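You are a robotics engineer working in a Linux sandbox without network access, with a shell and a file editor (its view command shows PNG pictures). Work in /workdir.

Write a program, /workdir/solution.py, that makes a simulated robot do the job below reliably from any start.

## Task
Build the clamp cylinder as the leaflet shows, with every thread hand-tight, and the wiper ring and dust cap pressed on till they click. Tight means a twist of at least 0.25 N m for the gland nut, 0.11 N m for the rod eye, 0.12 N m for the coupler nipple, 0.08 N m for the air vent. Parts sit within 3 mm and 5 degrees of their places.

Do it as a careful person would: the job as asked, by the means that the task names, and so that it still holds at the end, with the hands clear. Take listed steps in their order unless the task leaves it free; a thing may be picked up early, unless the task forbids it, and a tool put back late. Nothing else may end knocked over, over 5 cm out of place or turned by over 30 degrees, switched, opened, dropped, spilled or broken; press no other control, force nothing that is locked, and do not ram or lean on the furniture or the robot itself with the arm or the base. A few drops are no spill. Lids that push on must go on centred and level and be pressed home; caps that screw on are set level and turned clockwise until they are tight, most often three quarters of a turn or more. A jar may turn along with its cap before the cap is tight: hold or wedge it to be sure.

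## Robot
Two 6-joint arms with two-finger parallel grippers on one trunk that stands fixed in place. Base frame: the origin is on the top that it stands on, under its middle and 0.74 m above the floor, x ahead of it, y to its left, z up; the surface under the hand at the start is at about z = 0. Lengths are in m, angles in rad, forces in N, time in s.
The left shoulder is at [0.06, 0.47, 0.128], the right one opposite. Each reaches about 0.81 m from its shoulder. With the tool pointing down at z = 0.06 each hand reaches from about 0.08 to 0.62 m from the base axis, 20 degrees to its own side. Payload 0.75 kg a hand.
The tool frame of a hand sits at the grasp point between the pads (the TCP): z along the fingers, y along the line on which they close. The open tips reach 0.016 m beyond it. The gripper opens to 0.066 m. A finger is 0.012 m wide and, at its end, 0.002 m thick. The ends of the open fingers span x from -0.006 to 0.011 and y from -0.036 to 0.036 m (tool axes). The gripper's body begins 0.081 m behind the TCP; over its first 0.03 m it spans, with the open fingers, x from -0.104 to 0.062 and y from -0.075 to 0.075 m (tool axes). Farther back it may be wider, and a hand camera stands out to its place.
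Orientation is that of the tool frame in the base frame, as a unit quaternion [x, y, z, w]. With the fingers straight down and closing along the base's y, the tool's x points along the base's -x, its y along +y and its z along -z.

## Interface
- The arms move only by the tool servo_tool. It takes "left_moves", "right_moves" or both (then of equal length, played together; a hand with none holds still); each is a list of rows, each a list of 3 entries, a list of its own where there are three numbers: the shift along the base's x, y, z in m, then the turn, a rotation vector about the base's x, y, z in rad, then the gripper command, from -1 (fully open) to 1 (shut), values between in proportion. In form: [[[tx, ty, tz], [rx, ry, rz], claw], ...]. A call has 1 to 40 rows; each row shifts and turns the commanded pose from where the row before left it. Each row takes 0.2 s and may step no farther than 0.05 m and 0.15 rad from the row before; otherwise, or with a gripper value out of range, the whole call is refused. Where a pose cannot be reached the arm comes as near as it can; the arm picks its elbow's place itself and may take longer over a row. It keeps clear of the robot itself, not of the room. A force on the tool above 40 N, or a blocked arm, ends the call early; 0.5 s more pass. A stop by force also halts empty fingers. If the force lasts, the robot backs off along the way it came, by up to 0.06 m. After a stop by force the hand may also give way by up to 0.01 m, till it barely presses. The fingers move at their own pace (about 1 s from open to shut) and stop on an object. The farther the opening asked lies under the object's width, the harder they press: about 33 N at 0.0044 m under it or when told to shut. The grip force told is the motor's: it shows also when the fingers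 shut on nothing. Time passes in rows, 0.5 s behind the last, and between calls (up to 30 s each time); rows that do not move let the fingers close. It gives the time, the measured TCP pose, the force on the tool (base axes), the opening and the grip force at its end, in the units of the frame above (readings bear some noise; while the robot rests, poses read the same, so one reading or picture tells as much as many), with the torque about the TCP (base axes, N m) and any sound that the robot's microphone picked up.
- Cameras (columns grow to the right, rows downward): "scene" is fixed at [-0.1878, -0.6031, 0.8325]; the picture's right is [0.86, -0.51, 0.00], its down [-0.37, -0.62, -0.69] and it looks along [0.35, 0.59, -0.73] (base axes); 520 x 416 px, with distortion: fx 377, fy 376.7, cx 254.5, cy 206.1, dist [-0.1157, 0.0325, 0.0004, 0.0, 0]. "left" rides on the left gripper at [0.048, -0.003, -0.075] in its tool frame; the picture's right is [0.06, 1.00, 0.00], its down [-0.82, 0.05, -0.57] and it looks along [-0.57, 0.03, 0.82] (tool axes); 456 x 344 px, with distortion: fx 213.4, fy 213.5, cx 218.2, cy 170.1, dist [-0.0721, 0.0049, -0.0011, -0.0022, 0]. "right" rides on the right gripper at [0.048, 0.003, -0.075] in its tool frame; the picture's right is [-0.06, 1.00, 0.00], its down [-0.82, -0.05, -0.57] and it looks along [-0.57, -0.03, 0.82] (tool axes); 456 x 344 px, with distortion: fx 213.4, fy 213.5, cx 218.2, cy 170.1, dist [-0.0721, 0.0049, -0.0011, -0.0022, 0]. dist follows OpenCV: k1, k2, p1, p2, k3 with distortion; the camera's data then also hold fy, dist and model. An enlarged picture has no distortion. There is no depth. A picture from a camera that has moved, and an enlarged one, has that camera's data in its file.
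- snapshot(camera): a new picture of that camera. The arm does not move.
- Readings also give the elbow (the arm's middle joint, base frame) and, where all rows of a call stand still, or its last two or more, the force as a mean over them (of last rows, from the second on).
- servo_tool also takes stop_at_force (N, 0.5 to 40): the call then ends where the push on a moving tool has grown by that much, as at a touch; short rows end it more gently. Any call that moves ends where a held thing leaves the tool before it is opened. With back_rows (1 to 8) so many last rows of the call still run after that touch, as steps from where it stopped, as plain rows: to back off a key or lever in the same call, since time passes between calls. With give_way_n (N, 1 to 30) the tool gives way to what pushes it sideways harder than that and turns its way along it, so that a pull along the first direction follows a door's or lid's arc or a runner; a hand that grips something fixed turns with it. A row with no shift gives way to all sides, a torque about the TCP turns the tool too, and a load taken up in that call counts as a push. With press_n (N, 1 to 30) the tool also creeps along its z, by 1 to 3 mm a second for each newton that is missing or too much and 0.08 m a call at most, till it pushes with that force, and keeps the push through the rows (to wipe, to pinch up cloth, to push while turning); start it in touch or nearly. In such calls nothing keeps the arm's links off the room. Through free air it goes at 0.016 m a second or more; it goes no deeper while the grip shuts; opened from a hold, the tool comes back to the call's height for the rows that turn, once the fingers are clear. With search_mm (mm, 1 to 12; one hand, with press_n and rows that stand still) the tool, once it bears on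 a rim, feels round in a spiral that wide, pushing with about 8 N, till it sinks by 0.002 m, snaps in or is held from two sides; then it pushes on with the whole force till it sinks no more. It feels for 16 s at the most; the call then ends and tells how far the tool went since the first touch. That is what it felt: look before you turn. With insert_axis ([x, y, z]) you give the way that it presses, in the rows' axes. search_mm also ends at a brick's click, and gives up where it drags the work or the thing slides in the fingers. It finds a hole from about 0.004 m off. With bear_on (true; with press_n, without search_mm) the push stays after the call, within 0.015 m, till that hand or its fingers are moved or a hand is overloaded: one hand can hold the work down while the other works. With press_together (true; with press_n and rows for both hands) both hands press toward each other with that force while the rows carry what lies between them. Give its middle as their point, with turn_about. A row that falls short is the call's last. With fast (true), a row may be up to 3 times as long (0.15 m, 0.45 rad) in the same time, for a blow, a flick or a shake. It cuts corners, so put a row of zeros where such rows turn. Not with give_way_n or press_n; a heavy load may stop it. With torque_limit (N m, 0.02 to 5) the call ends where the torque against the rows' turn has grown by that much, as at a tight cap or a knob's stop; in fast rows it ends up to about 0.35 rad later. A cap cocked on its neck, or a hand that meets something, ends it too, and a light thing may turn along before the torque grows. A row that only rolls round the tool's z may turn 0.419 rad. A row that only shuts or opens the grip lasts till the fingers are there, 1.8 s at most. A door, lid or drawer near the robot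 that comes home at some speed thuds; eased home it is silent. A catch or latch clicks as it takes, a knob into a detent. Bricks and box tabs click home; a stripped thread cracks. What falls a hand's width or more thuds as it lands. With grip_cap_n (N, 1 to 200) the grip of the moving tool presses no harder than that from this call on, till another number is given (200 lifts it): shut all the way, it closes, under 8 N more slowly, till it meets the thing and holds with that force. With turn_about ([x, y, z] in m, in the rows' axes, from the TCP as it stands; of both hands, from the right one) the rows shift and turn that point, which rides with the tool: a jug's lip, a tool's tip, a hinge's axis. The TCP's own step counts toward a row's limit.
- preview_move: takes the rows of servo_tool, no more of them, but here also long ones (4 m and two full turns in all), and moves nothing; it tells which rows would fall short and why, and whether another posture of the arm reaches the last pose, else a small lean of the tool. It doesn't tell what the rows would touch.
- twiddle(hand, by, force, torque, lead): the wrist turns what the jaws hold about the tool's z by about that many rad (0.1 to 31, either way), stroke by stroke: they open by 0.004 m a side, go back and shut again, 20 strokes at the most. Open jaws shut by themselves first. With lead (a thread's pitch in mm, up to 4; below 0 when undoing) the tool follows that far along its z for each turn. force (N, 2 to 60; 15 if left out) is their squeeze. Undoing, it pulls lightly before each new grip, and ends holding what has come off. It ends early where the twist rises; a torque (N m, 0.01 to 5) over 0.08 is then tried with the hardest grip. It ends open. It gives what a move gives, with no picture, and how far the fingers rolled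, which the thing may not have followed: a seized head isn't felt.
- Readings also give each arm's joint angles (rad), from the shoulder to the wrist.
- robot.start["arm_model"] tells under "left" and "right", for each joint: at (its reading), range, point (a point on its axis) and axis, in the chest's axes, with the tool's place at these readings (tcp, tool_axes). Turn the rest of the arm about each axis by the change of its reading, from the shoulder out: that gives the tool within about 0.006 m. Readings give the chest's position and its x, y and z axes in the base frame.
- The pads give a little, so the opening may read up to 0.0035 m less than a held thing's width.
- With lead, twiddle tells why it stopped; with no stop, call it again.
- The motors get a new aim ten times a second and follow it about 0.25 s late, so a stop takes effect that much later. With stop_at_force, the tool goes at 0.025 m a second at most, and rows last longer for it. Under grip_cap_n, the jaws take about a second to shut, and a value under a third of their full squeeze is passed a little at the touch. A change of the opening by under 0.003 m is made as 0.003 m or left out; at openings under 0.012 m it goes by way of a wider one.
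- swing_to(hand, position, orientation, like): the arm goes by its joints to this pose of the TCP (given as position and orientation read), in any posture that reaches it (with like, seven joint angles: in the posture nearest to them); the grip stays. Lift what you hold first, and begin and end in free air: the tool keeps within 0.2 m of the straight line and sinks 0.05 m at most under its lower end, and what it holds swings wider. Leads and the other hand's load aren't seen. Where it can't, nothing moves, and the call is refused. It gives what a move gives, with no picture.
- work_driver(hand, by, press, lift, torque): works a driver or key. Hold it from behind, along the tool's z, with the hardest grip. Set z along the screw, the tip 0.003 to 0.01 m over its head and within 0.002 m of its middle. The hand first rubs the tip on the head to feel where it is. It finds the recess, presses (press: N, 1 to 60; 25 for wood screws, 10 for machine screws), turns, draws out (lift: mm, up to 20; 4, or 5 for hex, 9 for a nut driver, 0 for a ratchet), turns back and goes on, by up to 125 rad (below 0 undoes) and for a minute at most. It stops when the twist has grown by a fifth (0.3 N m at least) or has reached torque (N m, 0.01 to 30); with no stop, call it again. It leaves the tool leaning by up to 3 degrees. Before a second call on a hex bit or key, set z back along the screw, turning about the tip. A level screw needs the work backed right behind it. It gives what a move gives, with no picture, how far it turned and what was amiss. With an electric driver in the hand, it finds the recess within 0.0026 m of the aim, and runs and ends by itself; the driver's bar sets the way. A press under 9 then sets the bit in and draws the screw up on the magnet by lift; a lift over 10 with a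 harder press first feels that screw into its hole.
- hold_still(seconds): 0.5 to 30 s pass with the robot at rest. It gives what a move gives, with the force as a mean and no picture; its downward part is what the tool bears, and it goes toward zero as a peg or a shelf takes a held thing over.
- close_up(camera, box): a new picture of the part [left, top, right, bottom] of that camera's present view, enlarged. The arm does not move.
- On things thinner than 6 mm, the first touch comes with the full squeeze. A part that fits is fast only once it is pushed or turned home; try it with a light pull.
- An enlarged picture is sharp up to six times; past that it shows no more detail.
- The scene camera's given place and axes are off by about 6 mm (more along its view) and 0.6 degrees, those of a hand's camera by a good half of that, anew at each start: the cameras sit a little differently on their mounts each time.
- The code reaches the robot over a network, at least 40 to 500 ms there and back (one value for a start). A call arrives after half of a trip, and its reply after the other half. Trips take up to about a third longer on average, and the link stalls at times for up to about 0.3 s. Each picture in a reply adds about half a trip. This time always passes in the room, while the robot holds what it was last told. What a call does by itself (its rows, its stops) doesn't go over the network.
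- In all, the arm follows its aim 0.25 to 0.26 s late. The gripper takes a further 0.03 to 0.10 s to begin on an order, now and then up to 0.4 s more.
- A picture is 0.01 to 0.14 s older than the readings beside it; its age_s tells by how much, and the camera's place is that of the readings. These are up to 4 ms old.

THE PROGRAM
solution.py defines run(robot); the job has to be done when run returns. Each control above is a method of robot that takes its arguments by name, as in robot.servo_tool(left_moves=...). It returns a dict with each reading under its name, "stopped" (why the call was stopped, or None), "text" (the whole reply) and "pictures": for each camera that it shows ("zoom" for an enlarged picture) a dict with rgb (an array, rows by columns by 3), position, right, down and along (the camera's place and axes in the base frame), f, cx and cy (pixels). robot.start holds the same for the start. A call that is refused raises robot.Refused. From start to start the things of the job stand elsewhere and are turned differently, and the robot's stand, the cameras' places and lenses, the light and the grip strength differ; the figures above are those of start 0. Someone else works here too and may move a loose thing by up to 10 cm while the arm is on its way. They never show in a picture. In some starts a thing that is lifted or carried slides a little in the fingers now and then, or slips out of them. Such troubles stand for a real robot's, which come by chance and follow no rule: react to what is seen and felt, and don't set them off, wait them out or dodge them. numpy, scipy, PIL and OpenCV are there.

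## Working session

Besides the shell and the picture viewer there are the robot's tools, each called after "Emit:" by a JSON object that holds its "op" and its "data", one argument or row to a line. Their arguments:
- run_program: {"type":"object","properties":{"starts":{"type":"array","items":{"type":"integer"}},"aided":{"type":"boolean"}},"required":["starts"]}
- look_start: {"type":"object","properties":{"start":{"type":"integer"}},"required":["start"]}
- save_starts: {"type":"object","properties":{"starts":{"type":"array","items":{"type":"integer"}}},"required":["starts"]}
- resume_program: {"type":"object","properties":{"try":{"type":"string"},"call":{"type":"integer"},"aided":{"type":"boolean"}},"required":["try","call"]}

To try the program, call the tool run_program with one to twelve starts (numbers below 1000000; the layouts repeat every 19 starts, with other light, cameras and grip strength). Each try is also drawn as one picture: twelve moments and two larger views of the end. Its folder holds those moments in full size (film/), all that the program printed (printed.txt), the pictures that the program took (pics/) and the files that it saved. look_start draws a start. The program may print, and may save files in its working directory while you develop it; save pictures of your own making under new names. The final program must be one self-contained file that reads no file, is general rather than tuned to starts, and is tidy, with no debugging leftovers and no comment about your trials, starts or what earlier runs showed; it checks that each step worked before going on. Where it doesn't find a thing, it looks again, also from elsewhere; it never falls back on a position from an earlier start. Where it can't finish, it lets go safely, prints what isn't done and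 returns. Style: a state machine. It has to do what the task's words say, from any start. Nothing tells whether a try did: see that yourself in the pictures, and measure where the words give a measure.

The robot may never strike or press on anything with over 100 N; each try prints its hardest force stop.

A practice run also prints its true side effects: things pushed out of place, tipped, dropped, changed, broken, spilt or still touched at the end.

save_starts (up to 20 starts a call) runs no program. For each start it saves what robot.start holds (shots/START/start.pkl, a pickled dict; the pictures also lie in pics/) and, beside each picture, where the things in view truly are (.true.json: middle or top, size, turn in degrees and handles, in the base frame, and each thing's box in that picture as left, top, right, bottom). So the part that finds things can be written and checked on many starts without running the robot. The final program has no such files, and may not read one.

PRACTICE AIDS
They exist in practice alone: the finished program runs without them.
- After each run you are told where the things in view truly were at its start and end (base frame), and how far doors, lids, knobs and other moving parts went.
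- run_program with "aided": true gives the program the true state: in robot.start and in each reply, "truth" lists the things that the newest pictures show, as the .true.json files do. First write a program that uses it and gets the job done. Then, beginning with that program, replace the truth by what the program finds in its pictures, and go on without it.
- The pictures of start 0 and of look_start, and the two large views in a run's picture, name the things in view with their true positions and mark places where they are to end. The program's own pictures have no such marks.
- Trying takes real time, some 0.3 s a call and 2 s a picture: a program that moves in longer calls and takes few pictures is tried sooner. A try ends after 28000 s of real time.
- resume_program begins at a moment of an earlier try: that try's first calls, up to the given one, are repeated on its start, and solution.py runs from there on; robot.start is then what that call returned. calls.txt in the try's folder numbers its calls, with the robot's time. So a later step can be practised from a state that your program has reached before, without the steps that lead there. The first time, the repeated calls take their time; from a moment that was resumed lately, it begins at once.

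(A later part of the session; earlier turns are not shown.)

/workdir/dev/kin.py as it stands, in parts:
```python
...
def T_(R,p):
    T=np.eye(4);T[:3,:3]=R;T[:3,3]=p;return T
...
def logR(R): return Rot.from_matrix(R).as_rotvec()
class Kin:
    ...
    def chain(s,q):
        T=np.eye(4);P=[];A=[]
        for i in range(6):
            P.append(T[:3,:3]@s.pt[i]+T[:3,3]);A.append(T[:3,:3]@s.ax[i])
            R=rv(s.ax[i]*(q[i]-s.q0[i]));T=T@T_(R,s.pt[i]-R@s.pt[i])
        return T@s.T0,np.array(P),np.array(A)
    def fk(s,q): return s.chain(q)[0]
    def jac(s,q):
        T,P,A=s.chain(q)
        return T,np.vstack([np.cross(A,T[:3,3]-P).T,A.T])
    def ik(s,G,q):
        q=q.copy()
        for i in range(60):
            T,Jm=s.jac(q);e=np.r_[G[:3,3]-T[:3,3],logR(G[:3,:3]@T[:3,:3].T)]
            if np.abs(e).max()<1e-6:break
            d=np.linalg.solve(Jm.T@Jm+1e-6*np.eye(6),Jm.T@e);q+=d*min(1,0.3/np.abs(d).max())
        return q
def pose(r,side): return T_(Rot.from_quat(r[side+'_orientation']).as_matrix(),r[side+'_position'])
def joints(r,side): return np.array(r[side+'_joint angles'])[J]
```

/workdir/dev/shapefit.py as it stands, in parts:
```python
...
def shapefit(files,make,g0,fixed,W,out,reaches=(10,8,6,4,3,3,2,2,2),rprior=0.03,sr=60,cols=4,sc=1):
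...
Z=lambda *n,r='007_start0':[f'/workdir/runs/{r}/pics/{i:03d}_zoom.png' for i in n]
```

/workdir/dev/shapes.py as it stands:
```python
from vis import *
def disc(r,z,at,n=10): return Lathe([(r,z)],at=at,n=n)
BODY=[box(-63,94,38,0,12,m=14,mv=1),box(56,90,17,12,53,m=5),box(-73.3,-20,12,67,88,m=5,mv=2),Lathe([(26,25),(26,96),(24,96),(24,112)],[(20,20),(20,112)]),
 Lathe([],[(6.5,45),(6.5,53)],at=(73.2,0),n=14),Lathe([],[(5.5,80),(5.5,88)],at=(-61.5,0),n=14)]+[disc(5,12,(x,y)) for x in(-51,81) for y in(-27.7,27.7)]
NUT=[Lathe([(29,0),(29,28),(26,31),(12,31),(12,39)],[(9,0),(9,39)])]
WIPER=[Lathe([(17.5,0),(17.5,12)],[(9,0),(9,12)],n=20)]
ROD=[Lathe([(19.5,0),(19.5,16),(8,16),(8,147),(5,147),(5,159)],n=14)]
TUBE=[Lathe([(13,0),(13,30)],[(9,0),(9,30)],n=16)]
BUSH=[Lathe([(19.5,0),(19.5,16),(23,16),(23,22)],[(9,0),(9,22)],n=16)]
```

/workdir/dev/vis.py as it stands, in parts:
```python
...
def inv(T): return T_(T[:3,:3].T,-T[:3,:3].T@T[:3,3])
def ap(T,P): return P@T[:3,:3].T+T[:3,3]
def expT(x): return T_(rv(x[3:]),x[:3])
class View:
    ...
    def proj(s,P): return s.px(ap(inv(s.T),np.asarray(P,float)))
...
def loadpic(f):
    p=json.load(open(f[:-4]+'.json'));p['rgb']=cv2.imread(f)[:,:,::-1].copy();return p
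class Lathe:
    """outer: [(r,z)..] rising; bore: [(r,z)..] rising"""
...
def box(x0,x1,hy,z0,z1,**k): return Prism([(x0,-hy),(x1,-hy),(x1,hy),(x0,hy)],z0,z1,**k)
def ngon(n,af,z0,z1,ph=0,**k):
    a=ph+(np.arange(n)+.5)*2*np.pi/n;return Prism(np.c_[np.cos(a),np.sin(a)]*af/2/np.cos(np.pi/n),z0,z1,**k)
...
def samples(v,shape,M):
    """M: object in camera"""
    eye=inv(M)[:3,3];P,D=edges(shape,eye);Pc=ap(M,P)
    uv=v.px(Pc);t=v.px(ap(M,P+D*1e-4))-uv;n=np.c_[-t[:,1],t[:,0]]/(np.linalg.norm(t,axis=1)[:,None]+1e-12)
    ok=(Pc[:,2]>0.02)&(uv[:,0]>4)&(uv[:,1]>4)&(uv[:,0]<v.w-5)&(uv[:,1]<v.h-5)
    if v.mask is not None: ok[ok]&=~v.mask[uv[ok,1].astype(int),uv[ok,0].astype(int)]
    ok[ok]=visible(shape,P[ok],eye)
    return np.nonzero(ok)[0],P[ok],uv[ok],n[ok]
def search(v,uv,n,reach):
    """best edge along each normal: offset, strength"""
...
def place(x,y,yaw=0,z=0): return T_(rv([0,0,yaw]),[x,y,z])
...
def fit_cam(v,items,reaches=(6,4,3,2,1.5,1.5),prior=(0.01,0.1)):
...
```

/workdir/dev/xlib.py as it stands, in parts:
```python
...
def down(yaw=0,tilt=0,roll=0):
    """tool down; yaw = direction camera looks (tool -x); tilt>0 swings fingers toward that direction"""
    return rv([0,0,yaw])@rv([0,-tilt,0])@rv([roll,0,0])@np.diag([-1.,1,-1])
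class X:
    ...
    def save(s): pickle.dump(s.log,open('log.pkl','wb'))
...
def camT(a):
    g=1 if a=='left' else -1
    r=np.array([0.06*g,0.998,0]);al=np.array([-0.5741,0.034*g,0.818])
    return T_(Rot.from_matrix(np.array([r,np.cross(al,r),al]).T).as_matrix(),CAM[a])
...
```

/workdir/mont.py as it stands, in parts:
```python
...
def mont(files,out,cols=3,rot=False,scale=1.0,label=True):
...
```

View /tmp/a.png

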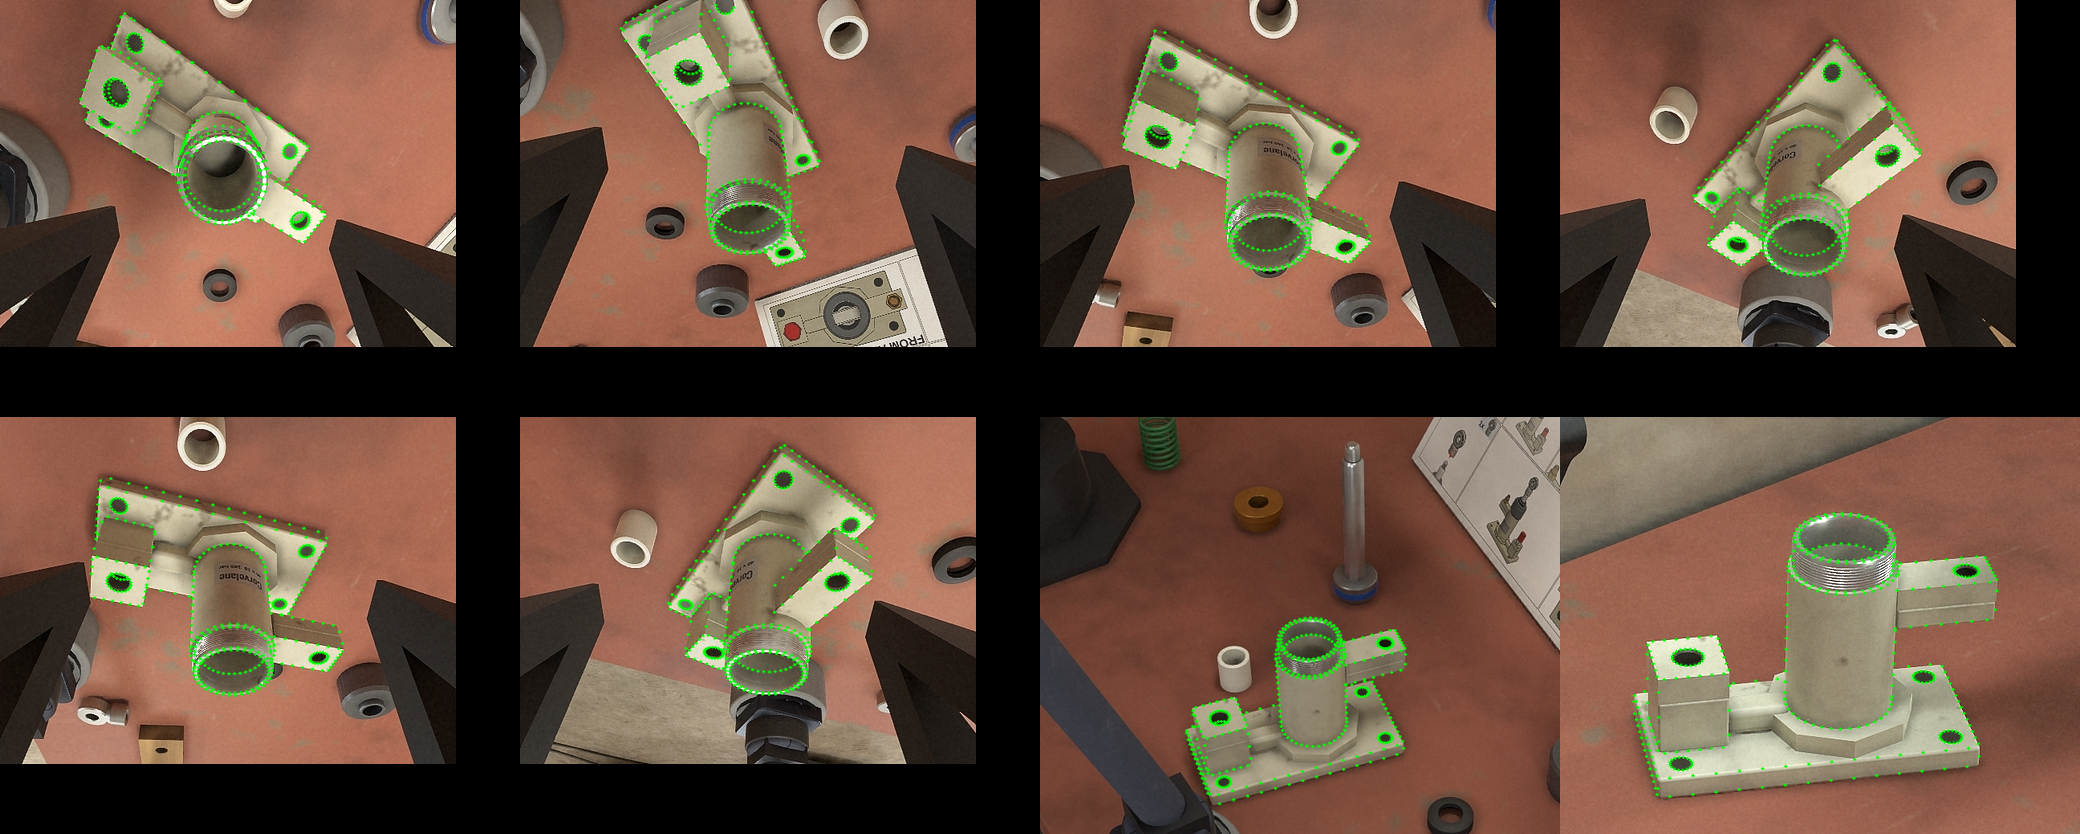

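```bash
cd /workdir; cat > /tmp/a.py <<'E'
import sys; sys.path.insert(0,'/workdir/dev')
from shapefit import *
def body(G):
    return [box(G.px0,G.px1,G.py,G.p0,G.pt,m=14,mv=1),box(G.bx-G.bh,G.bx+G.bh,G.bh,G.pt,G.bz,m=6),box(G.ax0,-20,G.ah,G.az0,G.az,m=7,mv=2),Lathe([(G.R,G.cz),(G.R,G.tz),(G.tr,G.tz),(G.tr,G.H)],[(G.br,G.tz),(G.br,G.H2)],ms=[12,0,3]),
 Lathe([],[(G.nr,G.bz-12),(G.nr,G.bz)],at=(G.bx,0),n=20),Lathe([],[(G.vr,G.az-12),(G.vr,G.az)],at=(G.vx,0),n=20)]+[disc(G.hr,G.hz,(x,y),16) for x in(G.hx0,G.hx1) for y in(-G.hy,G.hy)]
g=dict(px0=-61.5,px1=95,py=38,p0=0.5,pt=12,hz=12.3,bx=74,bh=17,bz=54,ax0=-72,ah=12,az0=67,az=88,R=26,cz=22,tz=96,tr=23.5,H=111.5,H2=112,br=21,nr=7.5,vr=6,vx=-60,hr=5.4,hx0=-50,hx1=82,hy=27)
W=place(.146,.085,np.radians(169))@place(-0.0115,0)
W1=place(.425,-.159,np.radians(62))@place(-0.0115,0)
shapefit(Z(86,89,93,96,99,103)+Z(10,r='004_start0')+Z(8,r='003_start1'),body,g,['bx','vx','pt'],[W]*7+[W1],None,sc=1)
ims=[]
ims+=shapefit(Z(4,8,11,14),lambda G:[Lathe([(G.R,0),(G.R,G.z1),(G.r2,G.z2),(G.r3,G.z2),(G.r3,G.H)],[(G.b,G.z3),(G.b,G.H)],ms=[8,0,0,2])],dict(R=29,z1=28,r2=26.5,z2=31,r3=12,H=39,b=9,z3=28),['R'],place(.314,-.064),None)
ims+=shapefit(Z(18,21,24,28),lambda G:[Lathe([(G.R,0),(G.R,G.H)],[(13,0),(13,G.z),(G.b,G.z),(G.b,G.H)],ms=[4])],dict(R=17.5,H=12,b=9.5,z=8),['R'],place(.204,-.043),None)
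ims+=shapefit(Z(58,61,65,68),lambda G:[Lathe([(G.R,0),(G.R,G.z),(G.r,G.H)],ms=[6,0])],dict(R=11.5,z=21,r=10,H=22.5),['R'],place(.288,-.42),None)
ims+=shapefit(Z(126,130,133,136),lambda G:[Lathe([(G.R,0),(G.R,G.H)],[(G.b,0),(G.b,G.H)],ms=[8])],dict(R=13,H=30,b=9.5),['R'],place(.133,.175),None,sr=110)
ims+=shapefit(Z(139,143,146,149),lambda G:[Lathe([(G.r,0),(G.r,G.z),(G.R,G.z),(G.R,G.H)],[(G.b,0),(G.b,G.H)],ms=[4,0,2])],dict(R=23,H=22,b=9.5,z=16,r=20),['R'],place(.249,.354),None,sr=110)
ims+=shapefit(Z(110,120,123)+Z(10,r='004_start0'),lambda G:[Lathe([(G.R,0),(G.R,G.z1),(G.r,G.z1),(G.r,G.z2),(G.r2,G.z3),(G.t,G.z3),(G.t,G.z4),(G.t2,G.H)],ms=[3,0,25,1,0,3,0])],dict(R=19.5,z1=16,r=8,z2=143,r2=6.5,z3=146,t=5,z4=157,t2=4,H=159),['H'],place(.275,.22),None)
mont([i[20:330,70:400] for i in ims],'/tmp/a.png',6)
E
python3 /tmp/a.py | sed 's/np.float64//g'
```

```text
{'px0': -61.76, 'px1': 94.85, 'py': 37.77, 'p0': 2.23, 'pt': 12.0, 'hz': 13.05, 'bx': 74.0, 'bh': 16.99, 'bz': 54.92, 'ax0': -72.04, 'ah': 12.05, 'az0': 68.15, 'az': 88.99, 'R': 25.9, 'cz': 22.87, 'tz': 97.52, 'tr': 23.36, 'H': 112.87, 'H2': 112.85, 'br': 21.06, 'nr': 7.52, 'vr': 5.91, 'vx': -60.0, 'hr': 5.37, 'hx0': -49.99, 'hx1': 81.98, 'hy': 27.0} med 0.15 depth [(-1.2), (-8.1), (-2.0), (5.3), (1.0), (3.2), (3.0), (-8.4)]
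{'R': 29.0, 'z1': 28.36, 'r2': 27.05, 'z2': 32.88, 'r3': 12.19, 'H': 38.98, 'b': 9.66, 'z3': 29.97} med 0.16 depth [(0.5), (1.1), (1.0), (0.8)]
{'R': 17.5, 'H': 11.19, 'b': 9.31, 'z': 6.77} med 0.23 depth [(-1.9), (0.0), (0.6), (-1.3)]
{'R': 11.5, 'z': 21.03, 'r': 10.04, 'H': 22.72} med 0.11 depth [(0.5), (1.5), (4.4), (3.9)]
{'R': 13.0, 'H': 27.85, 'b': 9.49} med 0.08 depth [(-4.4), (2.7), (1.2), (1.5)]
{'R': 23.0, 'H': 21.08, 'b': 9.57, 'z': 13.31, 'r': 19.58} med 0.2 depth [(12.4), (3.6), (-2.6), (7.6)]
{'R': 20.86, 'z1': 13.22, 'r': 9.51, 'z2': 145.39, 'r2': 6.62, 'z3': 147.6, 't': 6.48, 'z4': 157.18, 't2': 4.24, 'H': 159.0} med 0.31 depth [(7.8), (21.4), (10.2), (78.3)]
```

View /tmp/a.png

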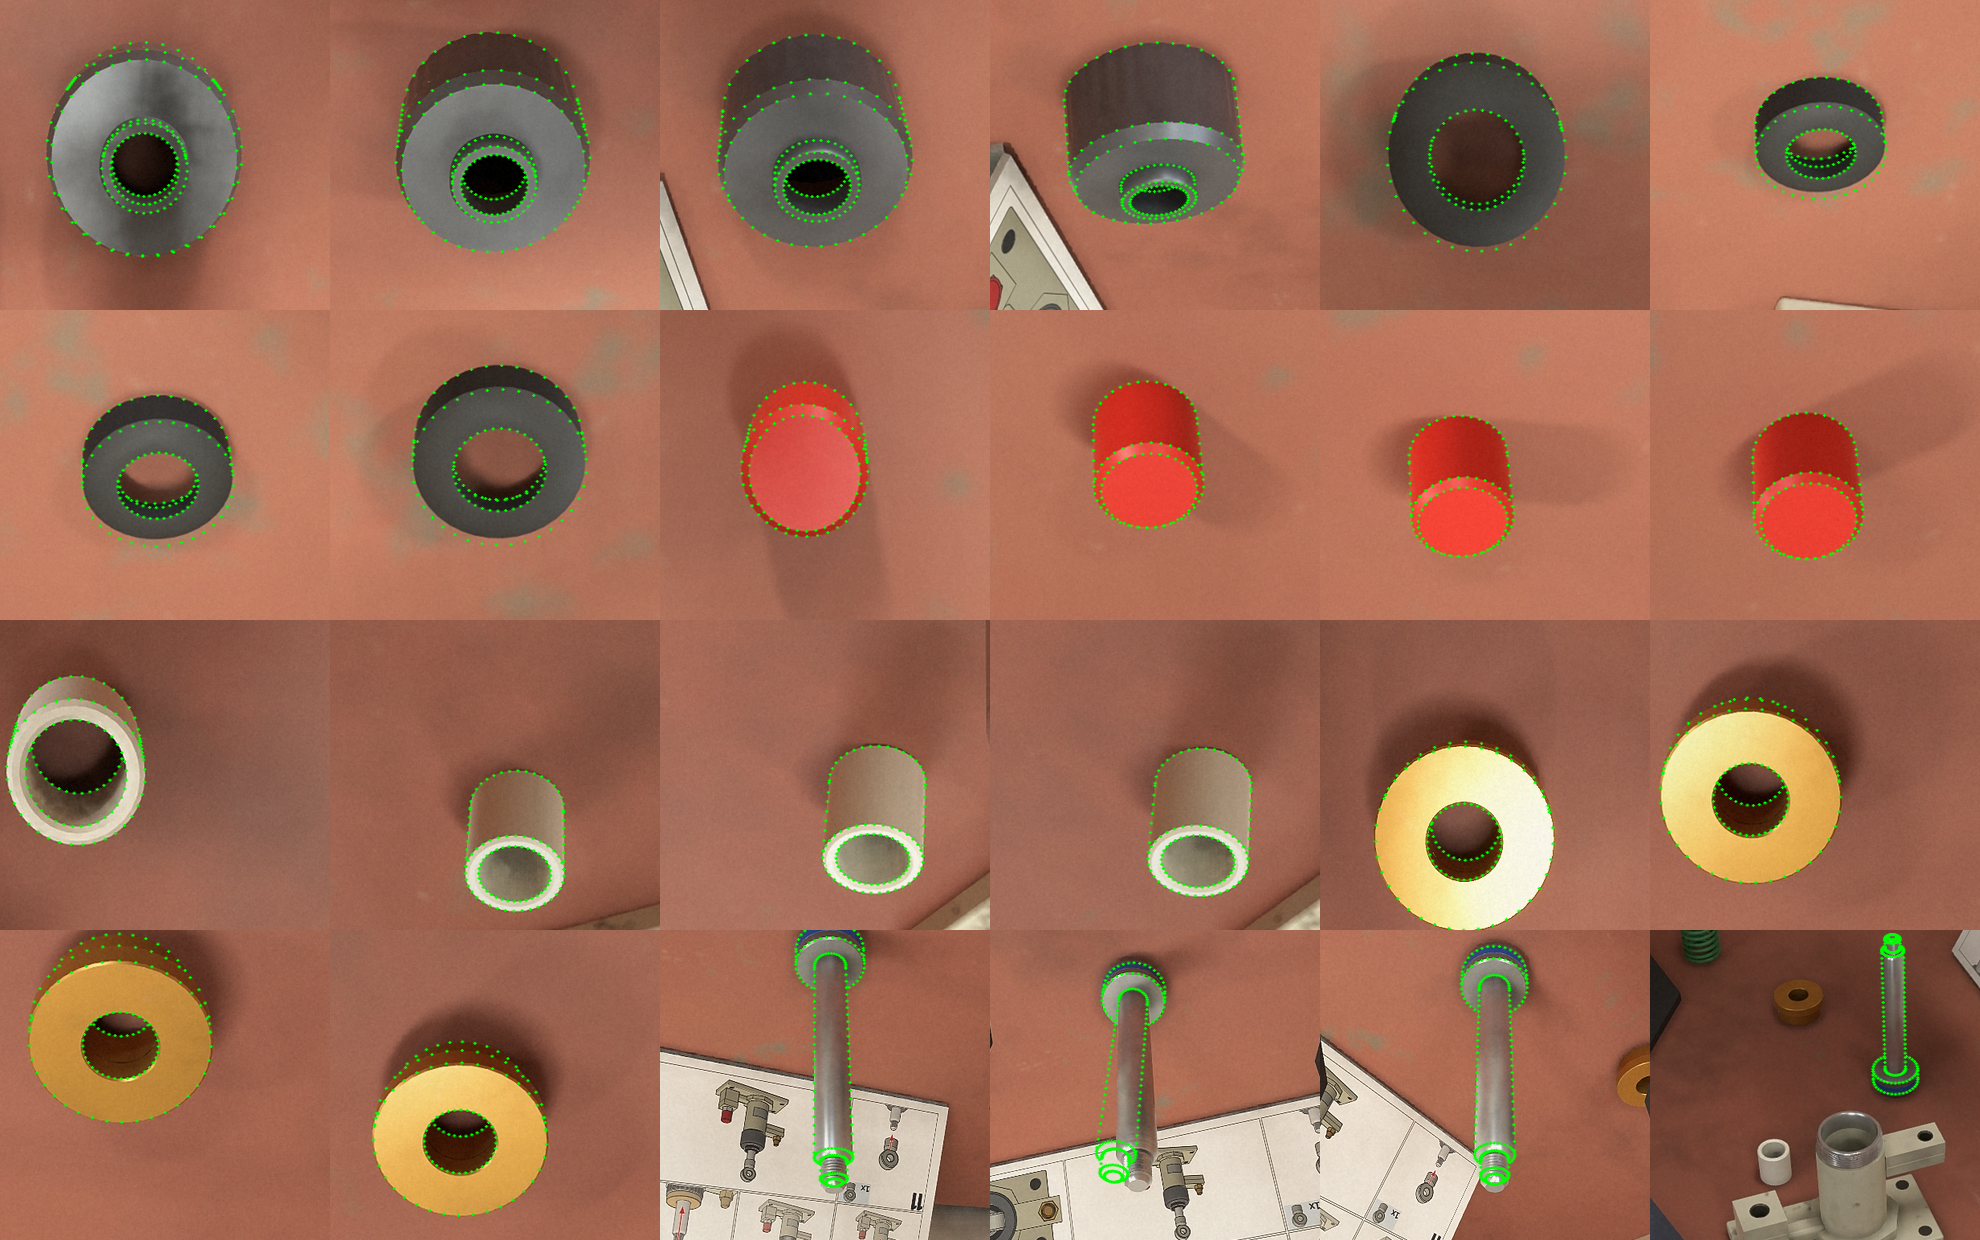

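```bash
cd /workdir; cat > /tmp/a.py <<'E'
import sys; sys.path.insert(0,'/workdir/dev')
from shapefit import *
def rect(f,o,ex,ey,w,h,s=10):
    v=View(loadpic(f));X,Y=np.meshgrid((np.arange(w*s)/s-w/2)*1e-3,(h/2-np.arange(h*s)/s)*1e-3)
    uv=v.proj(np.array(o)+X[...,None]*ex+Y[...,None]*ey).astype(np.float32)
    im=cv2.remap(v.rgb[:,:,::-1].copy(),uv[...,0],uv[...,1],cv2.INTER_CUBIC)
    o=im.copy()
    for k in range(0,w,5): cv2.line(o,(k*s,0),(k*s,h*s),(255,255,0),1)
    for k in range(0,h,5): cv2.line(o,(0,k*s),(w*s,k*s),(255,255,0),1)
    return cv2.addWeighted(im,.7,o,.3,0)
def flat(f,c,yaw,w=60,h=50):
    a=np.radians(yaw);return rect(f,c,np.array([np.cos(a),np.sin(a),0]),np.array([-np.sin(a),np.cos(a),0]),w,h)
def up(f,c,w=60,h=50):
    d=np.array(c)-View(loadpic(f)).T[:3,3];e=np.cross(d,[0,0,1]);return rect(f,c,e/np.linalg.norm(e),np.array([0,0,1.]),w,h)
ims=[flat(Z(71)[0],[.317,-.318,.011],97),flat(Z(75)[0],[.317,-.318,.011],97),flat(Z(45)[0],[.004,-.335,.0085],-16),
 up(Z(11,r='003_start1')[0],[.196,.27,.145]),up(Z(11,r='003_start1')[0],[.196,.27,.01]),up(Z(110)[0],[.275,.22,.145]),
 flat(Z(38)[0],[0.039,-0.128,0.012],1,70,50),flat(Z(10,r='003_start1')[0],[0.02,-0.19,0.012],169,70,50),up(Z(10,r='004_start0')[0],[.249,.354,.011])]
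mont(ims,'/tmp/a.png',3)
E
python3 /tmp/a.py
```

```text
(no output)
```

View /tmp/a.png

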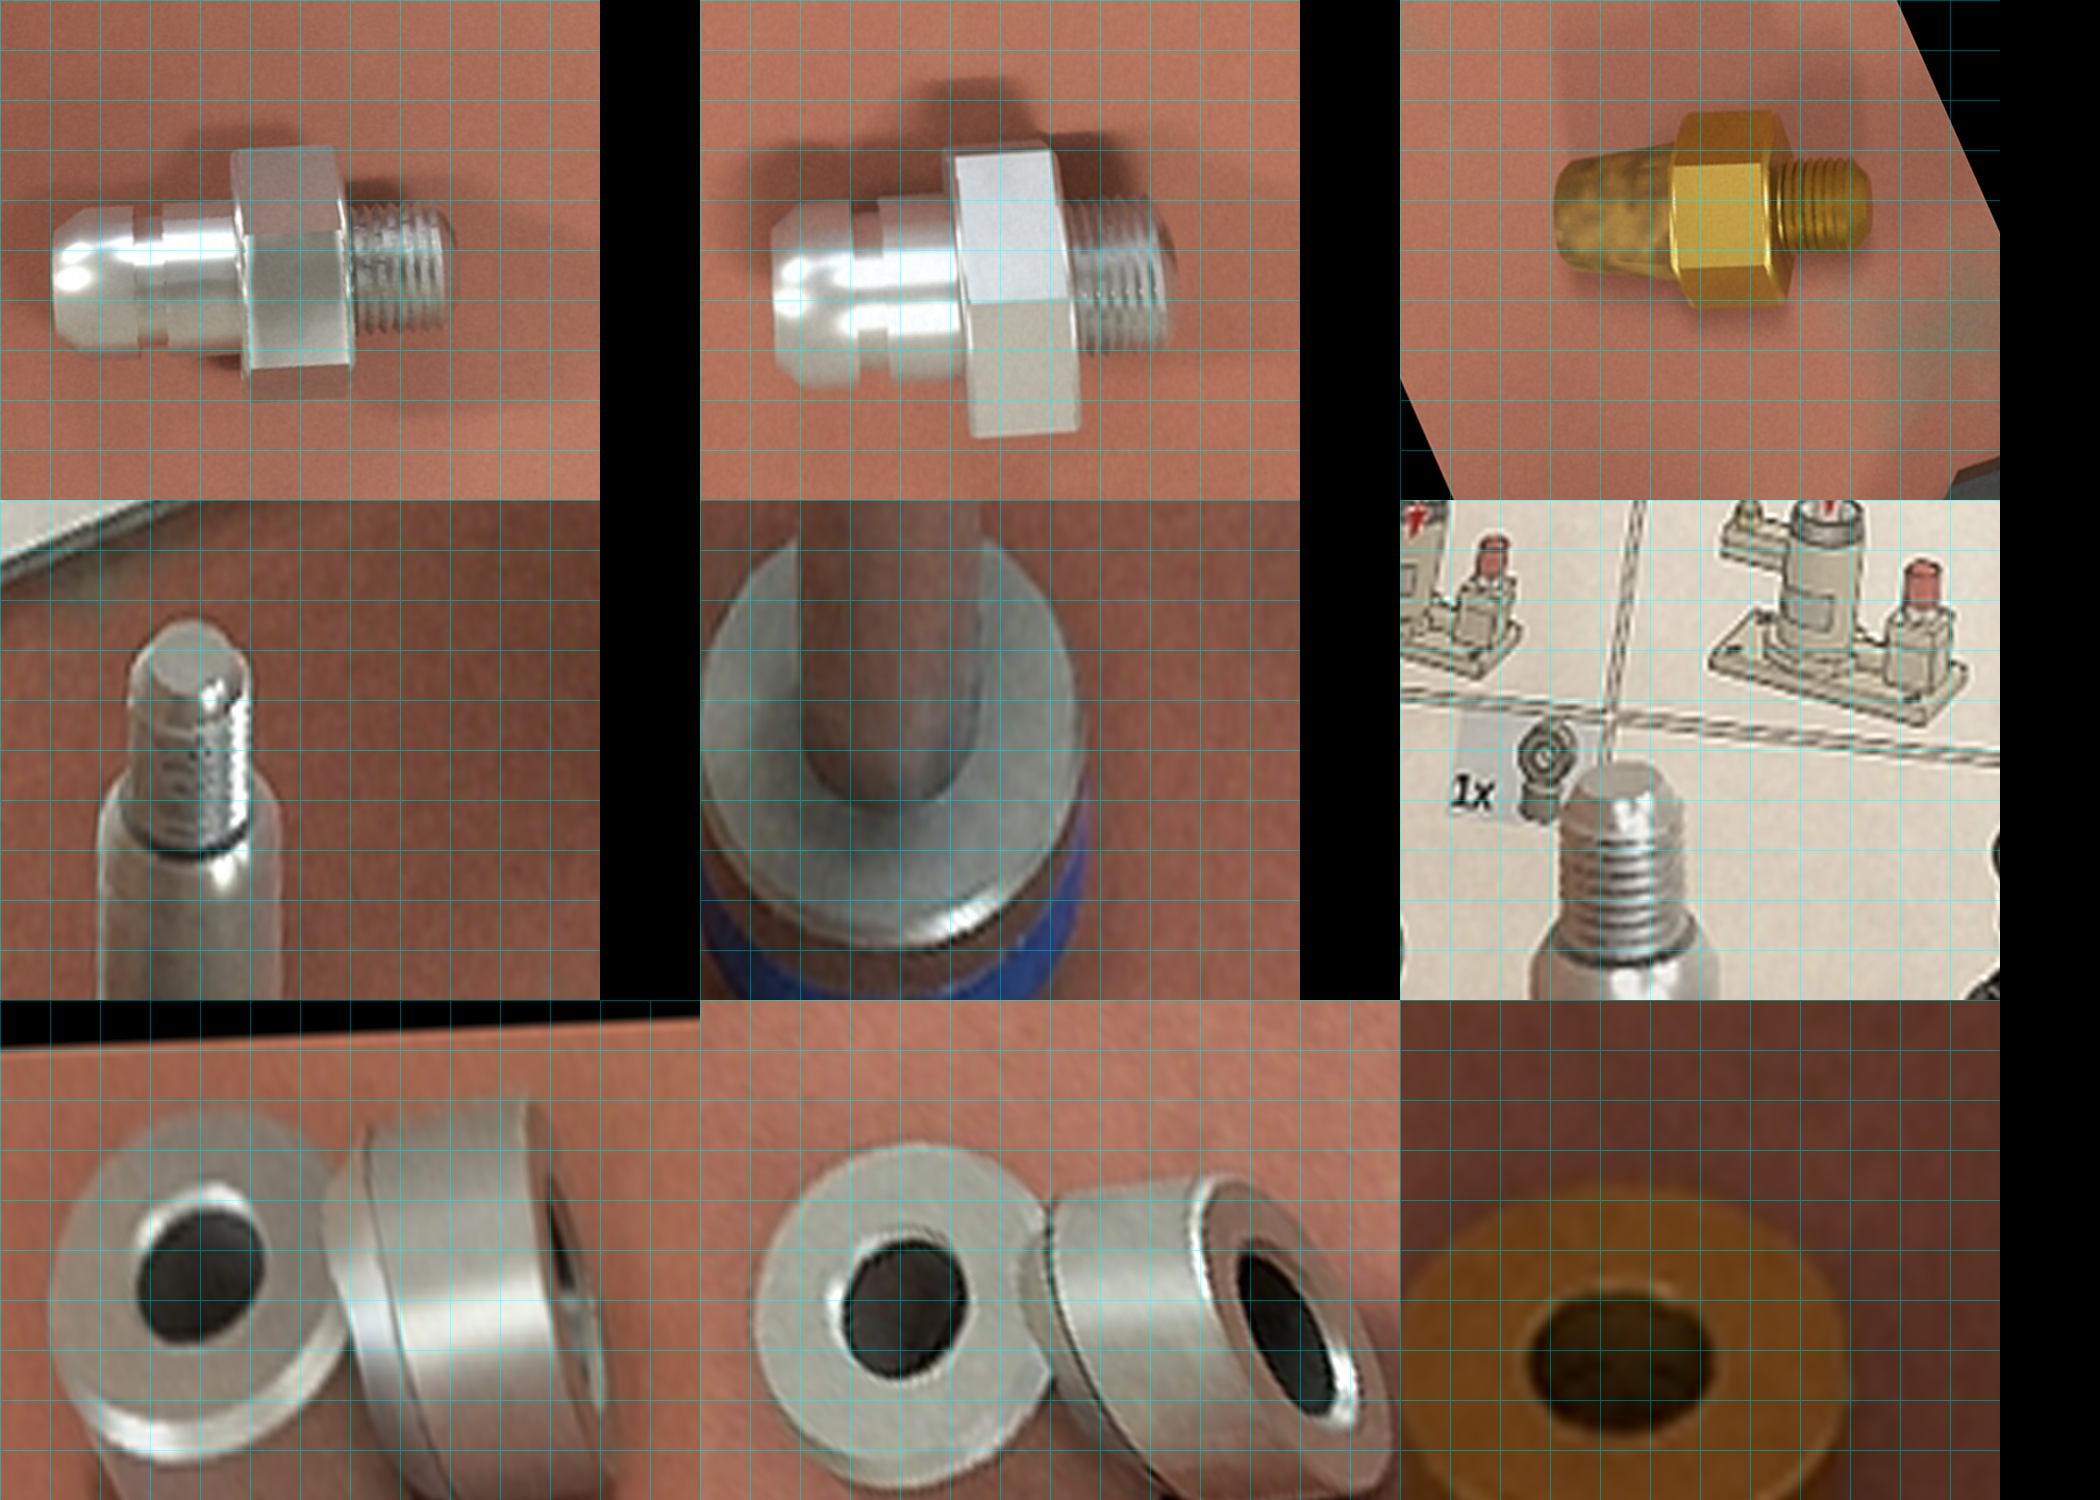

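```bash
cd /workdir; cat > dev/shapes.py <<'E'
from vis import *
def disc(r,z,at,n=10): return Lathe([(r,z)],at=at,n=n)
BODY=[box(-61.8,94.9,37.8,1.2,11,m=14,mv=1),box(57,91,17,12,54,m=6),box(-72,-20,12,67.1,88,m=7,mv=2),Lathe([(25.9,22),(25.9,96.5),(23.4,96.5),(23.4,111.9)],[(20.5,96.5),(21,111.9)],ms=[12,0,3],n=28),
 Lathe([],[(7.5,42),(7.5,54)],at=(74,0),n=16),Lathe([],[(5.9,76),(5.9,88)],at=(-60,0),n=16)]+[disc(5.4,12.05,(x,y),12) for x in(-50,82) for y in(-27,27)]
NUT=[Lathe([(29,0),(29,28.4),(27,32.9),(12.2,32.9),(12.2,39)],[(9.6,30),(9.6,39)],ms=[8,0,0,2],n=28)]
WIPER=[Lathe([(17.4,0.3),(17.4,11.8)],[(13,0),(13,7),(9.4,7),(9.4,11.8)],n=24)]
ROD=[Lathe([(19.5,0.5),(19.5,14),(9,14),(9,141),(6.5,144),(6,144),(6,156.5),(4,159)],n=14,ms=[3,0,22,1,0,3,0])]
TUBE=[Lathe([(13,1),(13,29)],[(9.5,1),(9.5,29)],n=20)]
BUSH=[Lathe([(19.6,.5),(19.6,14),(23,14),(23,21.6)],[(9.55,.5),(9.55,21.6)],n=24)]
SEAL=[Lathe([(15,0),(15,8)],[(9.5,0),(9.5,8)],n=24)]
SPRING=[Lathe([(17.7,1),(17.7,52)],[(14.3,1),(14.3,52)],n=24)]
CAP=[Lathe([(11.5,0),(11.5,21),(10,22.6)],n=24)]
def tubeY(x): return x
NIPPLE=[Lathe([(5,0),(6.5,1.5),(6.5,10)],n=16,ms=[0,3]),ngon(6,22,10.3,20.7,m=3,mv=3),Lathe([(7.6,21),(7.6,37),(5,40)],n=16,ms=[5,1])]
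VENT=[Lathe([(3.5,0),(4.8,1.5),(4.8,9)],n=16,ms=[0,3]),ngon(6,17,9.3,18.7,m=3,mv=3),Lathe([(7,19),(5.5,30)],n=16,ms=[4])]
HOLDER=[box(-55,55,26,0,20,m=10),Lathe([],[(7,8),(7,20)],at=(-26,0),n=16),Lathe([],[(5.5,8),(5.5,20)],at=(26,0),n=16)]
E
cat > /tmp/a.py <<'E'
import sys; sys.path.insert(0,'/workdir/dev')
from shapefit import *
import pickle
shapefit(Z(31,34,38,41),lambda G:[box(-55,55,G.y,G.z0,20,m=10),Lathe([],[(G.r1,G.d),(G.r1,20)],at=(G.x1,0),n=16),Lathe([],[(G.r2,G.d),(G.r2,20)],at=(G.x2,0),n=16)],dict(y=26,z0=0,r1=7,r2=5.5,x1=-26,x2=26,d=8),[],place(.1,-.225,-np.pi/2),'/tmp/a.png')
L=[e for e in pickle.load(open('runs/006_start0/log.pkl','rb')) if e['kind']=='snap']
items=[(BODY,place(.146,.085,np.radians(169))@place(-0.0115,0)),(NUT,place(.314,-.064)),(WIPER,place(.204,-.043)),(ROD,place(.275,.22)),(TUBE,place(.133,.175)),(BUSH,place(.249,.354)),(SEAL,place(-.016,.342))]
V=[]
for e,T in zip(L,pickle.load(open('/tmp/true.pkl','rb'))):
    v=View(e['pic']);v.T0=v.T.copy();v.T=T
    v.mask=np.zeros((v.h,v.w),np.uint8)
    cv2.fillPoly(v.mask,[np.array([(0,183),(144,127),(152,150),(90,344),(0,344)]),np.array([(456,180),(284,118),(280,145),(345,344),(456,344)])],1);v.mask=v.mask>0
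    V.append(v)
for it in range(6):
    q=[fit_cam(v,items,(2,1.5),(1,1))[0] for v in V]
    for j,(s,W) in enumerate(items):
        D=[]
        for v in V:
            _,P,uv,n=samples(v,s,inv(v.T)@W)
            if len(P)<3: continue
            off,w=search(v,uv,n,2);D.append((v,P,uv+n*off[:,None],n,w))
        f=lambda x:np.concatenate([w*((v.proj(ap(W@place(*x),P))-G)*n).sum(1) for v,P,G,n,w in D]+[x*1e-1])
        r=least_squares(f,np.zeros(3),loss='cauchy',f_scale=.4)
        if j:r.x[2]=0
        items[j]=(s,W@place(*r.x))
    print(np.mean(q),[(W[:2,3]*1e3).round(1).tolist() for s,W in items])
pickle.dump([v.T for v in V],open('/tmp/true2.pkl','wb'))
E
python3 /tmp/a.py | sed 's/np.float64//g'
cat > /tmp/b.py <<'E'
import sys; sys.path.insert(0,'/workdir/dev')
from xlib import *
from vis import *
L=[e for e in pickle.load(open('runs/006_start0/log.pkl','rb')) if e['kind']=='snap']
TT=pickle.load(open('/tmp/true2.pkl','rb'))
k=Kin(pickle.load(open('shots/0/start.pkl','rb')),'right')
Q=np.array([joints(e['r'],'right') for e in L]);C=camT('right')
Q=np.array([k.ik(pose(e['r'],'right'),q) for e,q in zip(L,Q)])
sg=np.sign(np.diff(Q,axis=0,prepend=Q[:1]))
def grav(q):
    T,P,A=k.chain(q);com=[(P[1]+P[2])/2,(P[2]+P[3])/2,(P[3]+P[4])/2,(P[4]+P[5])/2,(P[5]*0.7+T[:3,3]*.3)];m=[0.8,0.35,0.4,0.12,0.9]
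    return np.array([sum(m[j-1]*np.cross(com[j-1]-P[i],[0,0,-9.8])@A[i] for j in range(max(i,1),6)) for i in range(6)])
Gv=np.array([grav(q) for q in Q])
np.set_printoptions(precision=2)
print('grav',Gv.mean(0),Gv.std(0))
for use in([0,0,0,0],[1,0,0,0],[1,1,0,0],[1,0,1,0],[1,1,1,0],[1,1,1,1]):
    def res(x):
        R=[]
        for q,T,g,s in zip(Q,TT,Gv,sg):
            F=k.fk(q+use[0]*x[:6]+use[1]*x[12:18]*g+use[2]*x[18:24]*s+use[3]*x[24:30]*(q-Q.mean(0)))@C@expT(x[6:12])
            pt=np.array([0,0,.28]);R+=[(ap(F,pt)-ap(T,pt))/0.0005,logR(F[:3,:3]@T[:3,:3].T)/0.003]
        return np.r_[np.concatenate(R),x[:6]/.05,x[6:9]/.003,x[9:12]/.006,x[12:]/.05]
    r=least_squares(res,np.zeros(30),loss='soft_l1');e=r.fun[:6*len(Q)].reshape(-1,6)
    print(use,'rms mm',e[:,:3].std(0)*.5,'deg',np.degrees(e[:,3:].std(0)*.003));print((r.x.reshape(5,6)*1e3))
E
python3 /tmp/b.py
```

```text
{'y': 25.96, 'z0': 0.19, 'r1': 7.22, 'r2': 5.61, 'x1': -27.37, 'x2': 28.29, 'd': 5.33} med 0.17 depth [(-1.1), (1.8), (-0.9), (0.5)]
0.4000714381714297 [[157.3, 82.9], [313.8, -64.0], [204.1, -43.2], [275.6, 219.9], [133.1, 174.9], [248.8, 353.6], [-15.8, 341.7]]
0.4060474508393894 [[157.3, 82.9], [313.8, -64.1], [204.0, -43.4], [275.7, 219.7], [133.2, 174.7], [248.8, 353.1], [-15.6, 341.4]]
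0.40996780008000416 [[157.3, 82.9], [313.7, -64.2], [204.0, -43.4], [275.8, 219.5], [133.3, 174.6], [248.9, 352.7], [-15.4, 341.3]]
0.4101380109132245 [[157.4, 83.0], [313.7, -64.3], [204.0, -43.5], [275.9, 219.3], [133.4, 174.5], [249.0, 352.2], [-15.2, 341.2]]
0.41013370715407477 [[157.4, 83.0], [313.7, -64.4], [203.9, -43.5], [276.0, 219.2], [133.5, 174.5], [249.1, 351.9], [-15.0, 341.1]]
0.40911485576327367 [[157.4, 83.0], [313.6, -64.5], [203.9, -43.5], [276.0, 219.0], [133.6, 174.5], [249.2, 351.6], [-14.7, 341.1]]
grav [ 0.    7.26  4.38 -0.14  0.18 -0.  ] [0.   1.78 0.33 0.19 0.21 0.  ]
[0, 0, 0, 0] rms mm [0.9  0.89 1.07] deg [0.35 0.24 0.19]
[[  0.     0.     0.     0.     0.     0.  ]
 [  4.79  -0.55  -0.79  -7.2  -20.86  43.67]
 [  0.     0.     0.     0.     0.     0.  ]
 [  0.     0.     0.     0.     0.     0.  ]
 [  0.     0.     0.     0.     0.     0.  ]]
[1, 0, 0, 0] rms mm [0.38 0.54 0.83] deg [0.32 0.17 0.07]
[[-2.14  0.02  0.65  9.55 -3.17 45.65]
 [ 2.4  -0.74 -1.29 -1.67  2.02  1.56]
 [ 0.    0.    0.    0.    0.    0.  ]
 [ 0.    0.    0.    0.    0.    0.  ]
 [ 0.    0.    0.    0.    0.    0.  ]]
[1, 1, 0, 0] rms mm [0.38 0.55 0.73] deg [0.32 0.16 0.08]
[[-2.18  0.05 20.68  9.68 -5.81 45.43]
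 [ 2.35 -0.47 -1.31 -1.    2.03  1.57]
 [ 0.   -0.24 -3.81 -0.33  1.94  0.14]
 [ 0.    0.    0.    0.    0.    0.  ]
 [ 0.    0.    0.    0.    0.    0.  ]]
[1, 0, 1, 0] rms mm [0.39 0.54 0.8 ] deg [0.32 0.16 0.07]
[[-2.23 -0.65  1.79  9.62 -4.09 45.51]
 [ 2.42 -0.64 -1.28 -1.28  2.06  1.59]
 [-0.    0.    0.   -0.   -0.    0.  ]
 [-0.2  -0.06 -0.37 -0.24 -0.02 -0.06]
 [ 0.    0.    0.    0.    0.    0.  ]]
[1, 1, 1, 0] rms mm [0.4  0.55 0.71] deg [0.32 0.16 0.07]
[[-2.26  0.73 22.84  9.78 -6.56 45.27]
 [ 2.4  -0.37 -1.47 -0.96  1.94  1.5 ]
 [-0.   -0.33 -4.15 -0.61  2.19  0.14]
 [-0.23 -0.19 -0.55 -0.23 -0.24 -0.1 ]
 [ 0.    0.    0.    0.    0.    0.  ]]
[1, 1, 1, 1] rms mm [0.43 0.5  0.7 ] deg [0.32 0.16 0.07]
[[-2.08  4.54 20.85  9.63 -8.02 45.18]
 [ 2.44 -0.15 -2.16 -1.07  1.81  1.41]
 [-0.   -0.75 -3.42 -2.57 -0.09  0.13]
 [-0.17 -0.16 -0.43 -0.2  -0.16 -0.16]
 [-3.4  -0.12 -2.6  -3.41 -2.29  0.23]]
```

```bash
cd /workdir; cat >> dev/xlib.py <<'E'
def jrows(k,qs,claw):
    F=[k.fk(q) for q in qs]
    return [[list(b[:3,3]-a[:3,3]),list(logR(b[:3,:3]@a[:3,:3].T)),claw] for a,b in zip(F[:-1],F[1:])]
def qfine(k,r,a):
    q=joints(r,a);T,Jm=k.jac(q);G=pose(r,a);e=np.r_[G[:3,3]-T[:3,3],logR(G[:3,:3]@T[:3,:3].T)]
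    W=np.r_[np.ones(3)/5e-5,np.ones(3)/6e-4]
    return q+np.linalg.lstsq(np.vstack([Jm*W[:,None],np.eye(6)/3e-4]),np.r_[e*W,np.zeros(6)],rcond=None)[0]
E
cat > solution.py <<'E'
import sys; sys.path.insert(0,'/workdir/dev')
from xlib import *
np.set_printoptions(precision=1)
def run(robot):
    x=X(robot); A=('left','right'); t0=time.time()
    qc={a:joints(x.last,a) for a in A}
    def mv(Q,n,still=0,tag=''):
        rows={a+'_moves':jrows(x.kin[a],np.linspace(qc[a],Q[a],n+1),-1)+[[[0,0,0],[0,0,0],-1]]*still for a in A}
        r=robot.servo_tool(**rows);qc.update(Q)
        if r['stopped'] or 'short' in r['text']: print(r['text'])
        x.log.append((tag,dict(qc),{a:qfine(x.kin[a],r,a) for a in A},r))
    for P in ({'left':[0.25,0.25,0.22],'right':[0.25,-0.25,0.22]},{'left':[0.22,0.3,0.25],'right':[0.2,-0.02,0.21]}):
        Q={a:x.kin[a].ik(T_(down(0),P[a]),qc[a]) for a in A}
        mv(Q,14,tag='go');mv(Q,1,2,tag='still')
        for d in [1]*7+[-1]*14+[1]*10: mv({a:qc[a]+d*0.004 for a in A},1,tag='tri')
        for d in [0.1,-0.1,-0.1,0.1,0.03,-0.03]:
            mv({a:qc[a]+d*np.array([1,-.5,1,1,1,1]) for a in A},3,tag='big');mv(dict(qc),1,tag='still')
    x.save();print(t0,time.time())
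E
```

```text
(no output)
```

Emit:
{"op": "run_program", "data": {
  "starts": [0,2,3]
}}

```text
start 0: the program ran to its end; ended at 87 s after 90 calls; force stops 0; side effects: none; picture: runs/008_start0/film.png
truly, at the start (base frame, m): cylinder body middle [0.146, 0.085, 0.056], turned 169.0 degrees; piston rod middle [0.275, 0.22, 0.08], turned 23.0 degrees; stop tube middle [0.133, 0.175, 0.015], turned 11.0 degrees; return spring middle [0.21, 0.484, 0.027], turned 54.0 degrees; guide bush middle [0.249, 0.354, 0.011], turned -60.0 degrees; coupler nipple middle [0.317, -0.318, 0.011], turned 7.0 degrees; air vent middle [0.004, -0.335, 0.009], turned -106.0 degrees; dust cap middle [0.288, -0.42, 0.011], turned 97.0 degrees; gland nut middle [0.314, -0.064, 0.02], turned 106.0 degrees; wiper ring middle [0.204, -0.043, 0.006], turned 122.0 degrees; rod eye middle [0.039, -0.128, 0.011], turned -89.0 degrees; leaflet middle [0.489, 0.137, 0.133], turned -97.0 degrees; fitting holder middle [0.1, -0.225, 0.01], turned -90.0 degrees
truly, at the end (base frame, m): cylinder body middle [0.146, 0.085, 0.056], turned 169.0 degrees; piston rod middle [0.275, 0.22, 0.08], turned 23.0 degrees; stop tube middle [0.133, 0.175, 0.015], turned 11.0 degrees; return spring middle [0.21, 0.484, 0.027], turned 54.0 degrees; guide bush middle [0.249, 0.354, 0.011], turned -60.0 degrees; coupler nipple middle [0.317, -0.318, 0.011], turned 7.0 degrees; air vent middle [0.004, -0.335, 0.009], turned -106.0 degrees; dust cap middle [0.288, -0.42, 0.011], turned 97.0 degrees; gland nut middle [0.314, -0.064, 0.02], turned 106.0 degrees; wiper ring middle [0.204, -0.043, 0.006], turned 122.0 degrees; rod eye middle [0.039, -0.128, 0.011], turned -89.0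 degrees; fitting holder middle [0.1, -0.225, 0.01], turned -90.0 degrees; leaflet middle [0.489, 0.137, 0.133], turned -97.0 degrees
1798941316.5070376 1798941362.3661027

start 2: the program ran to its end; ended at 90 s after 90 calls; force stops 0; side effects: none; picture: runs/008_start2/film.png
truly, at the start (base frame, m): cylinder body middle [0.125, -0.046, 0.056], turned -103.0 degrees; piston rod middle [0.064, 0.305, 0.08], turned -123.0 degrees; stop tube middle [0.289, 0.328, 0.015], turned -139.0 degrees; return spring middle [0.208, 0.27, 0.027], turned -102.0 degrees; guide bush middle [0.316, 0.149, 0.011], turned 169.0 degrees; rod seal middle [0.219, 0.007, 0.004], turned 9.0 degrees; coupler nipple middle [0.318, -0.021, 0.011], turned -120.0 degrees; air vent middle [0.211, -0.285, 0.009], turned -71.0 degrees; dust cap middle [0.1, -0.336, 0.011], turned -80.0 degrees; gland nut middle [0.386, -0.252, 0.02], turned 179.0 degrees; wiper ring middle [0.255, -0.088, 0.006], turned -62.0 degrees; rod eye middle [0.021, -0.238, 0.011], turned 21.0 degrees; leaflet middle [0.507, 0.202, 0.133], turned -88.0 degrees; fitting holder middle [0.1, -0.225, 0.01], turned -90.0 degrees
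truly, at the end (base frame, m): cylinder body middle [0.125, -0.046, 0.056], turned -103.0 degrees; piston rod middle [0.064, 0.305, 0.08], turned -123.0 degrees; stop tube middle [0.289, 0.328, 0.015], turned -139.0 degrees; return spring middle [0.208, 0.27, 0.027], turned -102.0 degrees; guide bush middle [0.316, 0.149, 0.011], turned 169.0 degrees; rod seal middle [0.219, 0.007, 0.004], turned 9.0 degrees; coupler nipple middle [0.318, -0.021, 0.011], turned -120.0 degrees; air vent middle [0.211, -0.285, 0.009], turned -71.0 degrees; dust cap middle [0.1, -0.336, 0.011], turned -80.0 degrees; gland nut middle [0.386, -0.252, 0.02], turned 179.0 degrees; wiper ring middle [0.255, -0.088, 0.006], turned -62.0 degrees; rod eye middle [0.021, -0.238, 0.011], turned 21.0 degrees; fitting holder middle [0.1, -0.225, 0.01], turned -90.0 degrees; leaflet middle [0.507, 0.202, 0.133], turned -88.0 degrees
1798941316.1884565 1798941364.4879532

start 3: the program ran to its end; ended at 101 s after 90 calls; force stops 0; side effects: none; picture: runs/008_start3/film.png
truly, at the start (base frame, m): cylinder body middle [0.12, 0.099, 0.056], turned 79.0 degrees; piston rod middle [0.248, 0.113, 0.08], turned -116.0 degrees; stop tube middle [0.254, 0.195, 0.015], turned 157.0 degrees; return spring middle [0.199, 0.318, 0.027], turned 142.0 degrees; guide bush middle [0.286, 0.46, 0.011], turned 23.0 degrees; rod seal middle [0.097, 0.33, 0.004], turned 89.0 degrees; coupler nipple middle [0.11, -0.309, 0.011], turned -35.0 degrees; air vent middle [0.252, 0.038, 0.009], turned 62.0 degrees; dust cap middle [0.226, -0.218, 0.011], turned 9.0 degrees; gland nut middle [0.148, -0.065, 0.02], turned -61.0 degrees; wiper ring middle [0.263, -0.118, 0.006], turned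 118.0 degrees; rod eye middle [-0.002, -0.296, 0.011], turned 94.0 degrees; leaflet middle [0.47, 0.273, 0.133], turned -89.0 degrees; fitting holder middle [0.1, -0.225, 0.01], turned -90.0 degrees
truly, at the end (base frame, m): cylinder body middle [0.12, 0.099, 0.056], turned 79.0 degrees; piston rod middle [0.248, 0.113, 0.08], turned -116.0 degrees; stop tube middle [0.254, 0.195, 0.015], turned 157.0 degrees; return spring middle [0.199, 0.318, 0.027], turned 142.0 degrees; guide bush middle [0.286, 0.46, 0.011], turned 23.0 degrees; rod seal middle [0.097, 0.33, 0.004], turned 89.0 degrees; coupler nipple middle [0.11, -0.309, 0.011], turned -35.0 degrees; air vent middle [0.252, 0.038, 0.009], turned 62.0 degrees; dust cap middle [0.226, -0.218, 0.011], turned 9.0 degrees; gland nut middle [0.148, -0.065, 0.02], turned -61.0 degrees; wiper ring middle [0.263, -0.118, 0.006], turned 118.0 degrees; rod eye middle [-0.002, -0.296, 0.011], turned 94.0 degrees; fitting holder middle [0.1, -0.225, 0.01], turned -90.0 degrees; leaflet middle [0.47, 0.273, 0.133], turned -89.0 degrees
1798941316.9246335 1798941371.5310125
```

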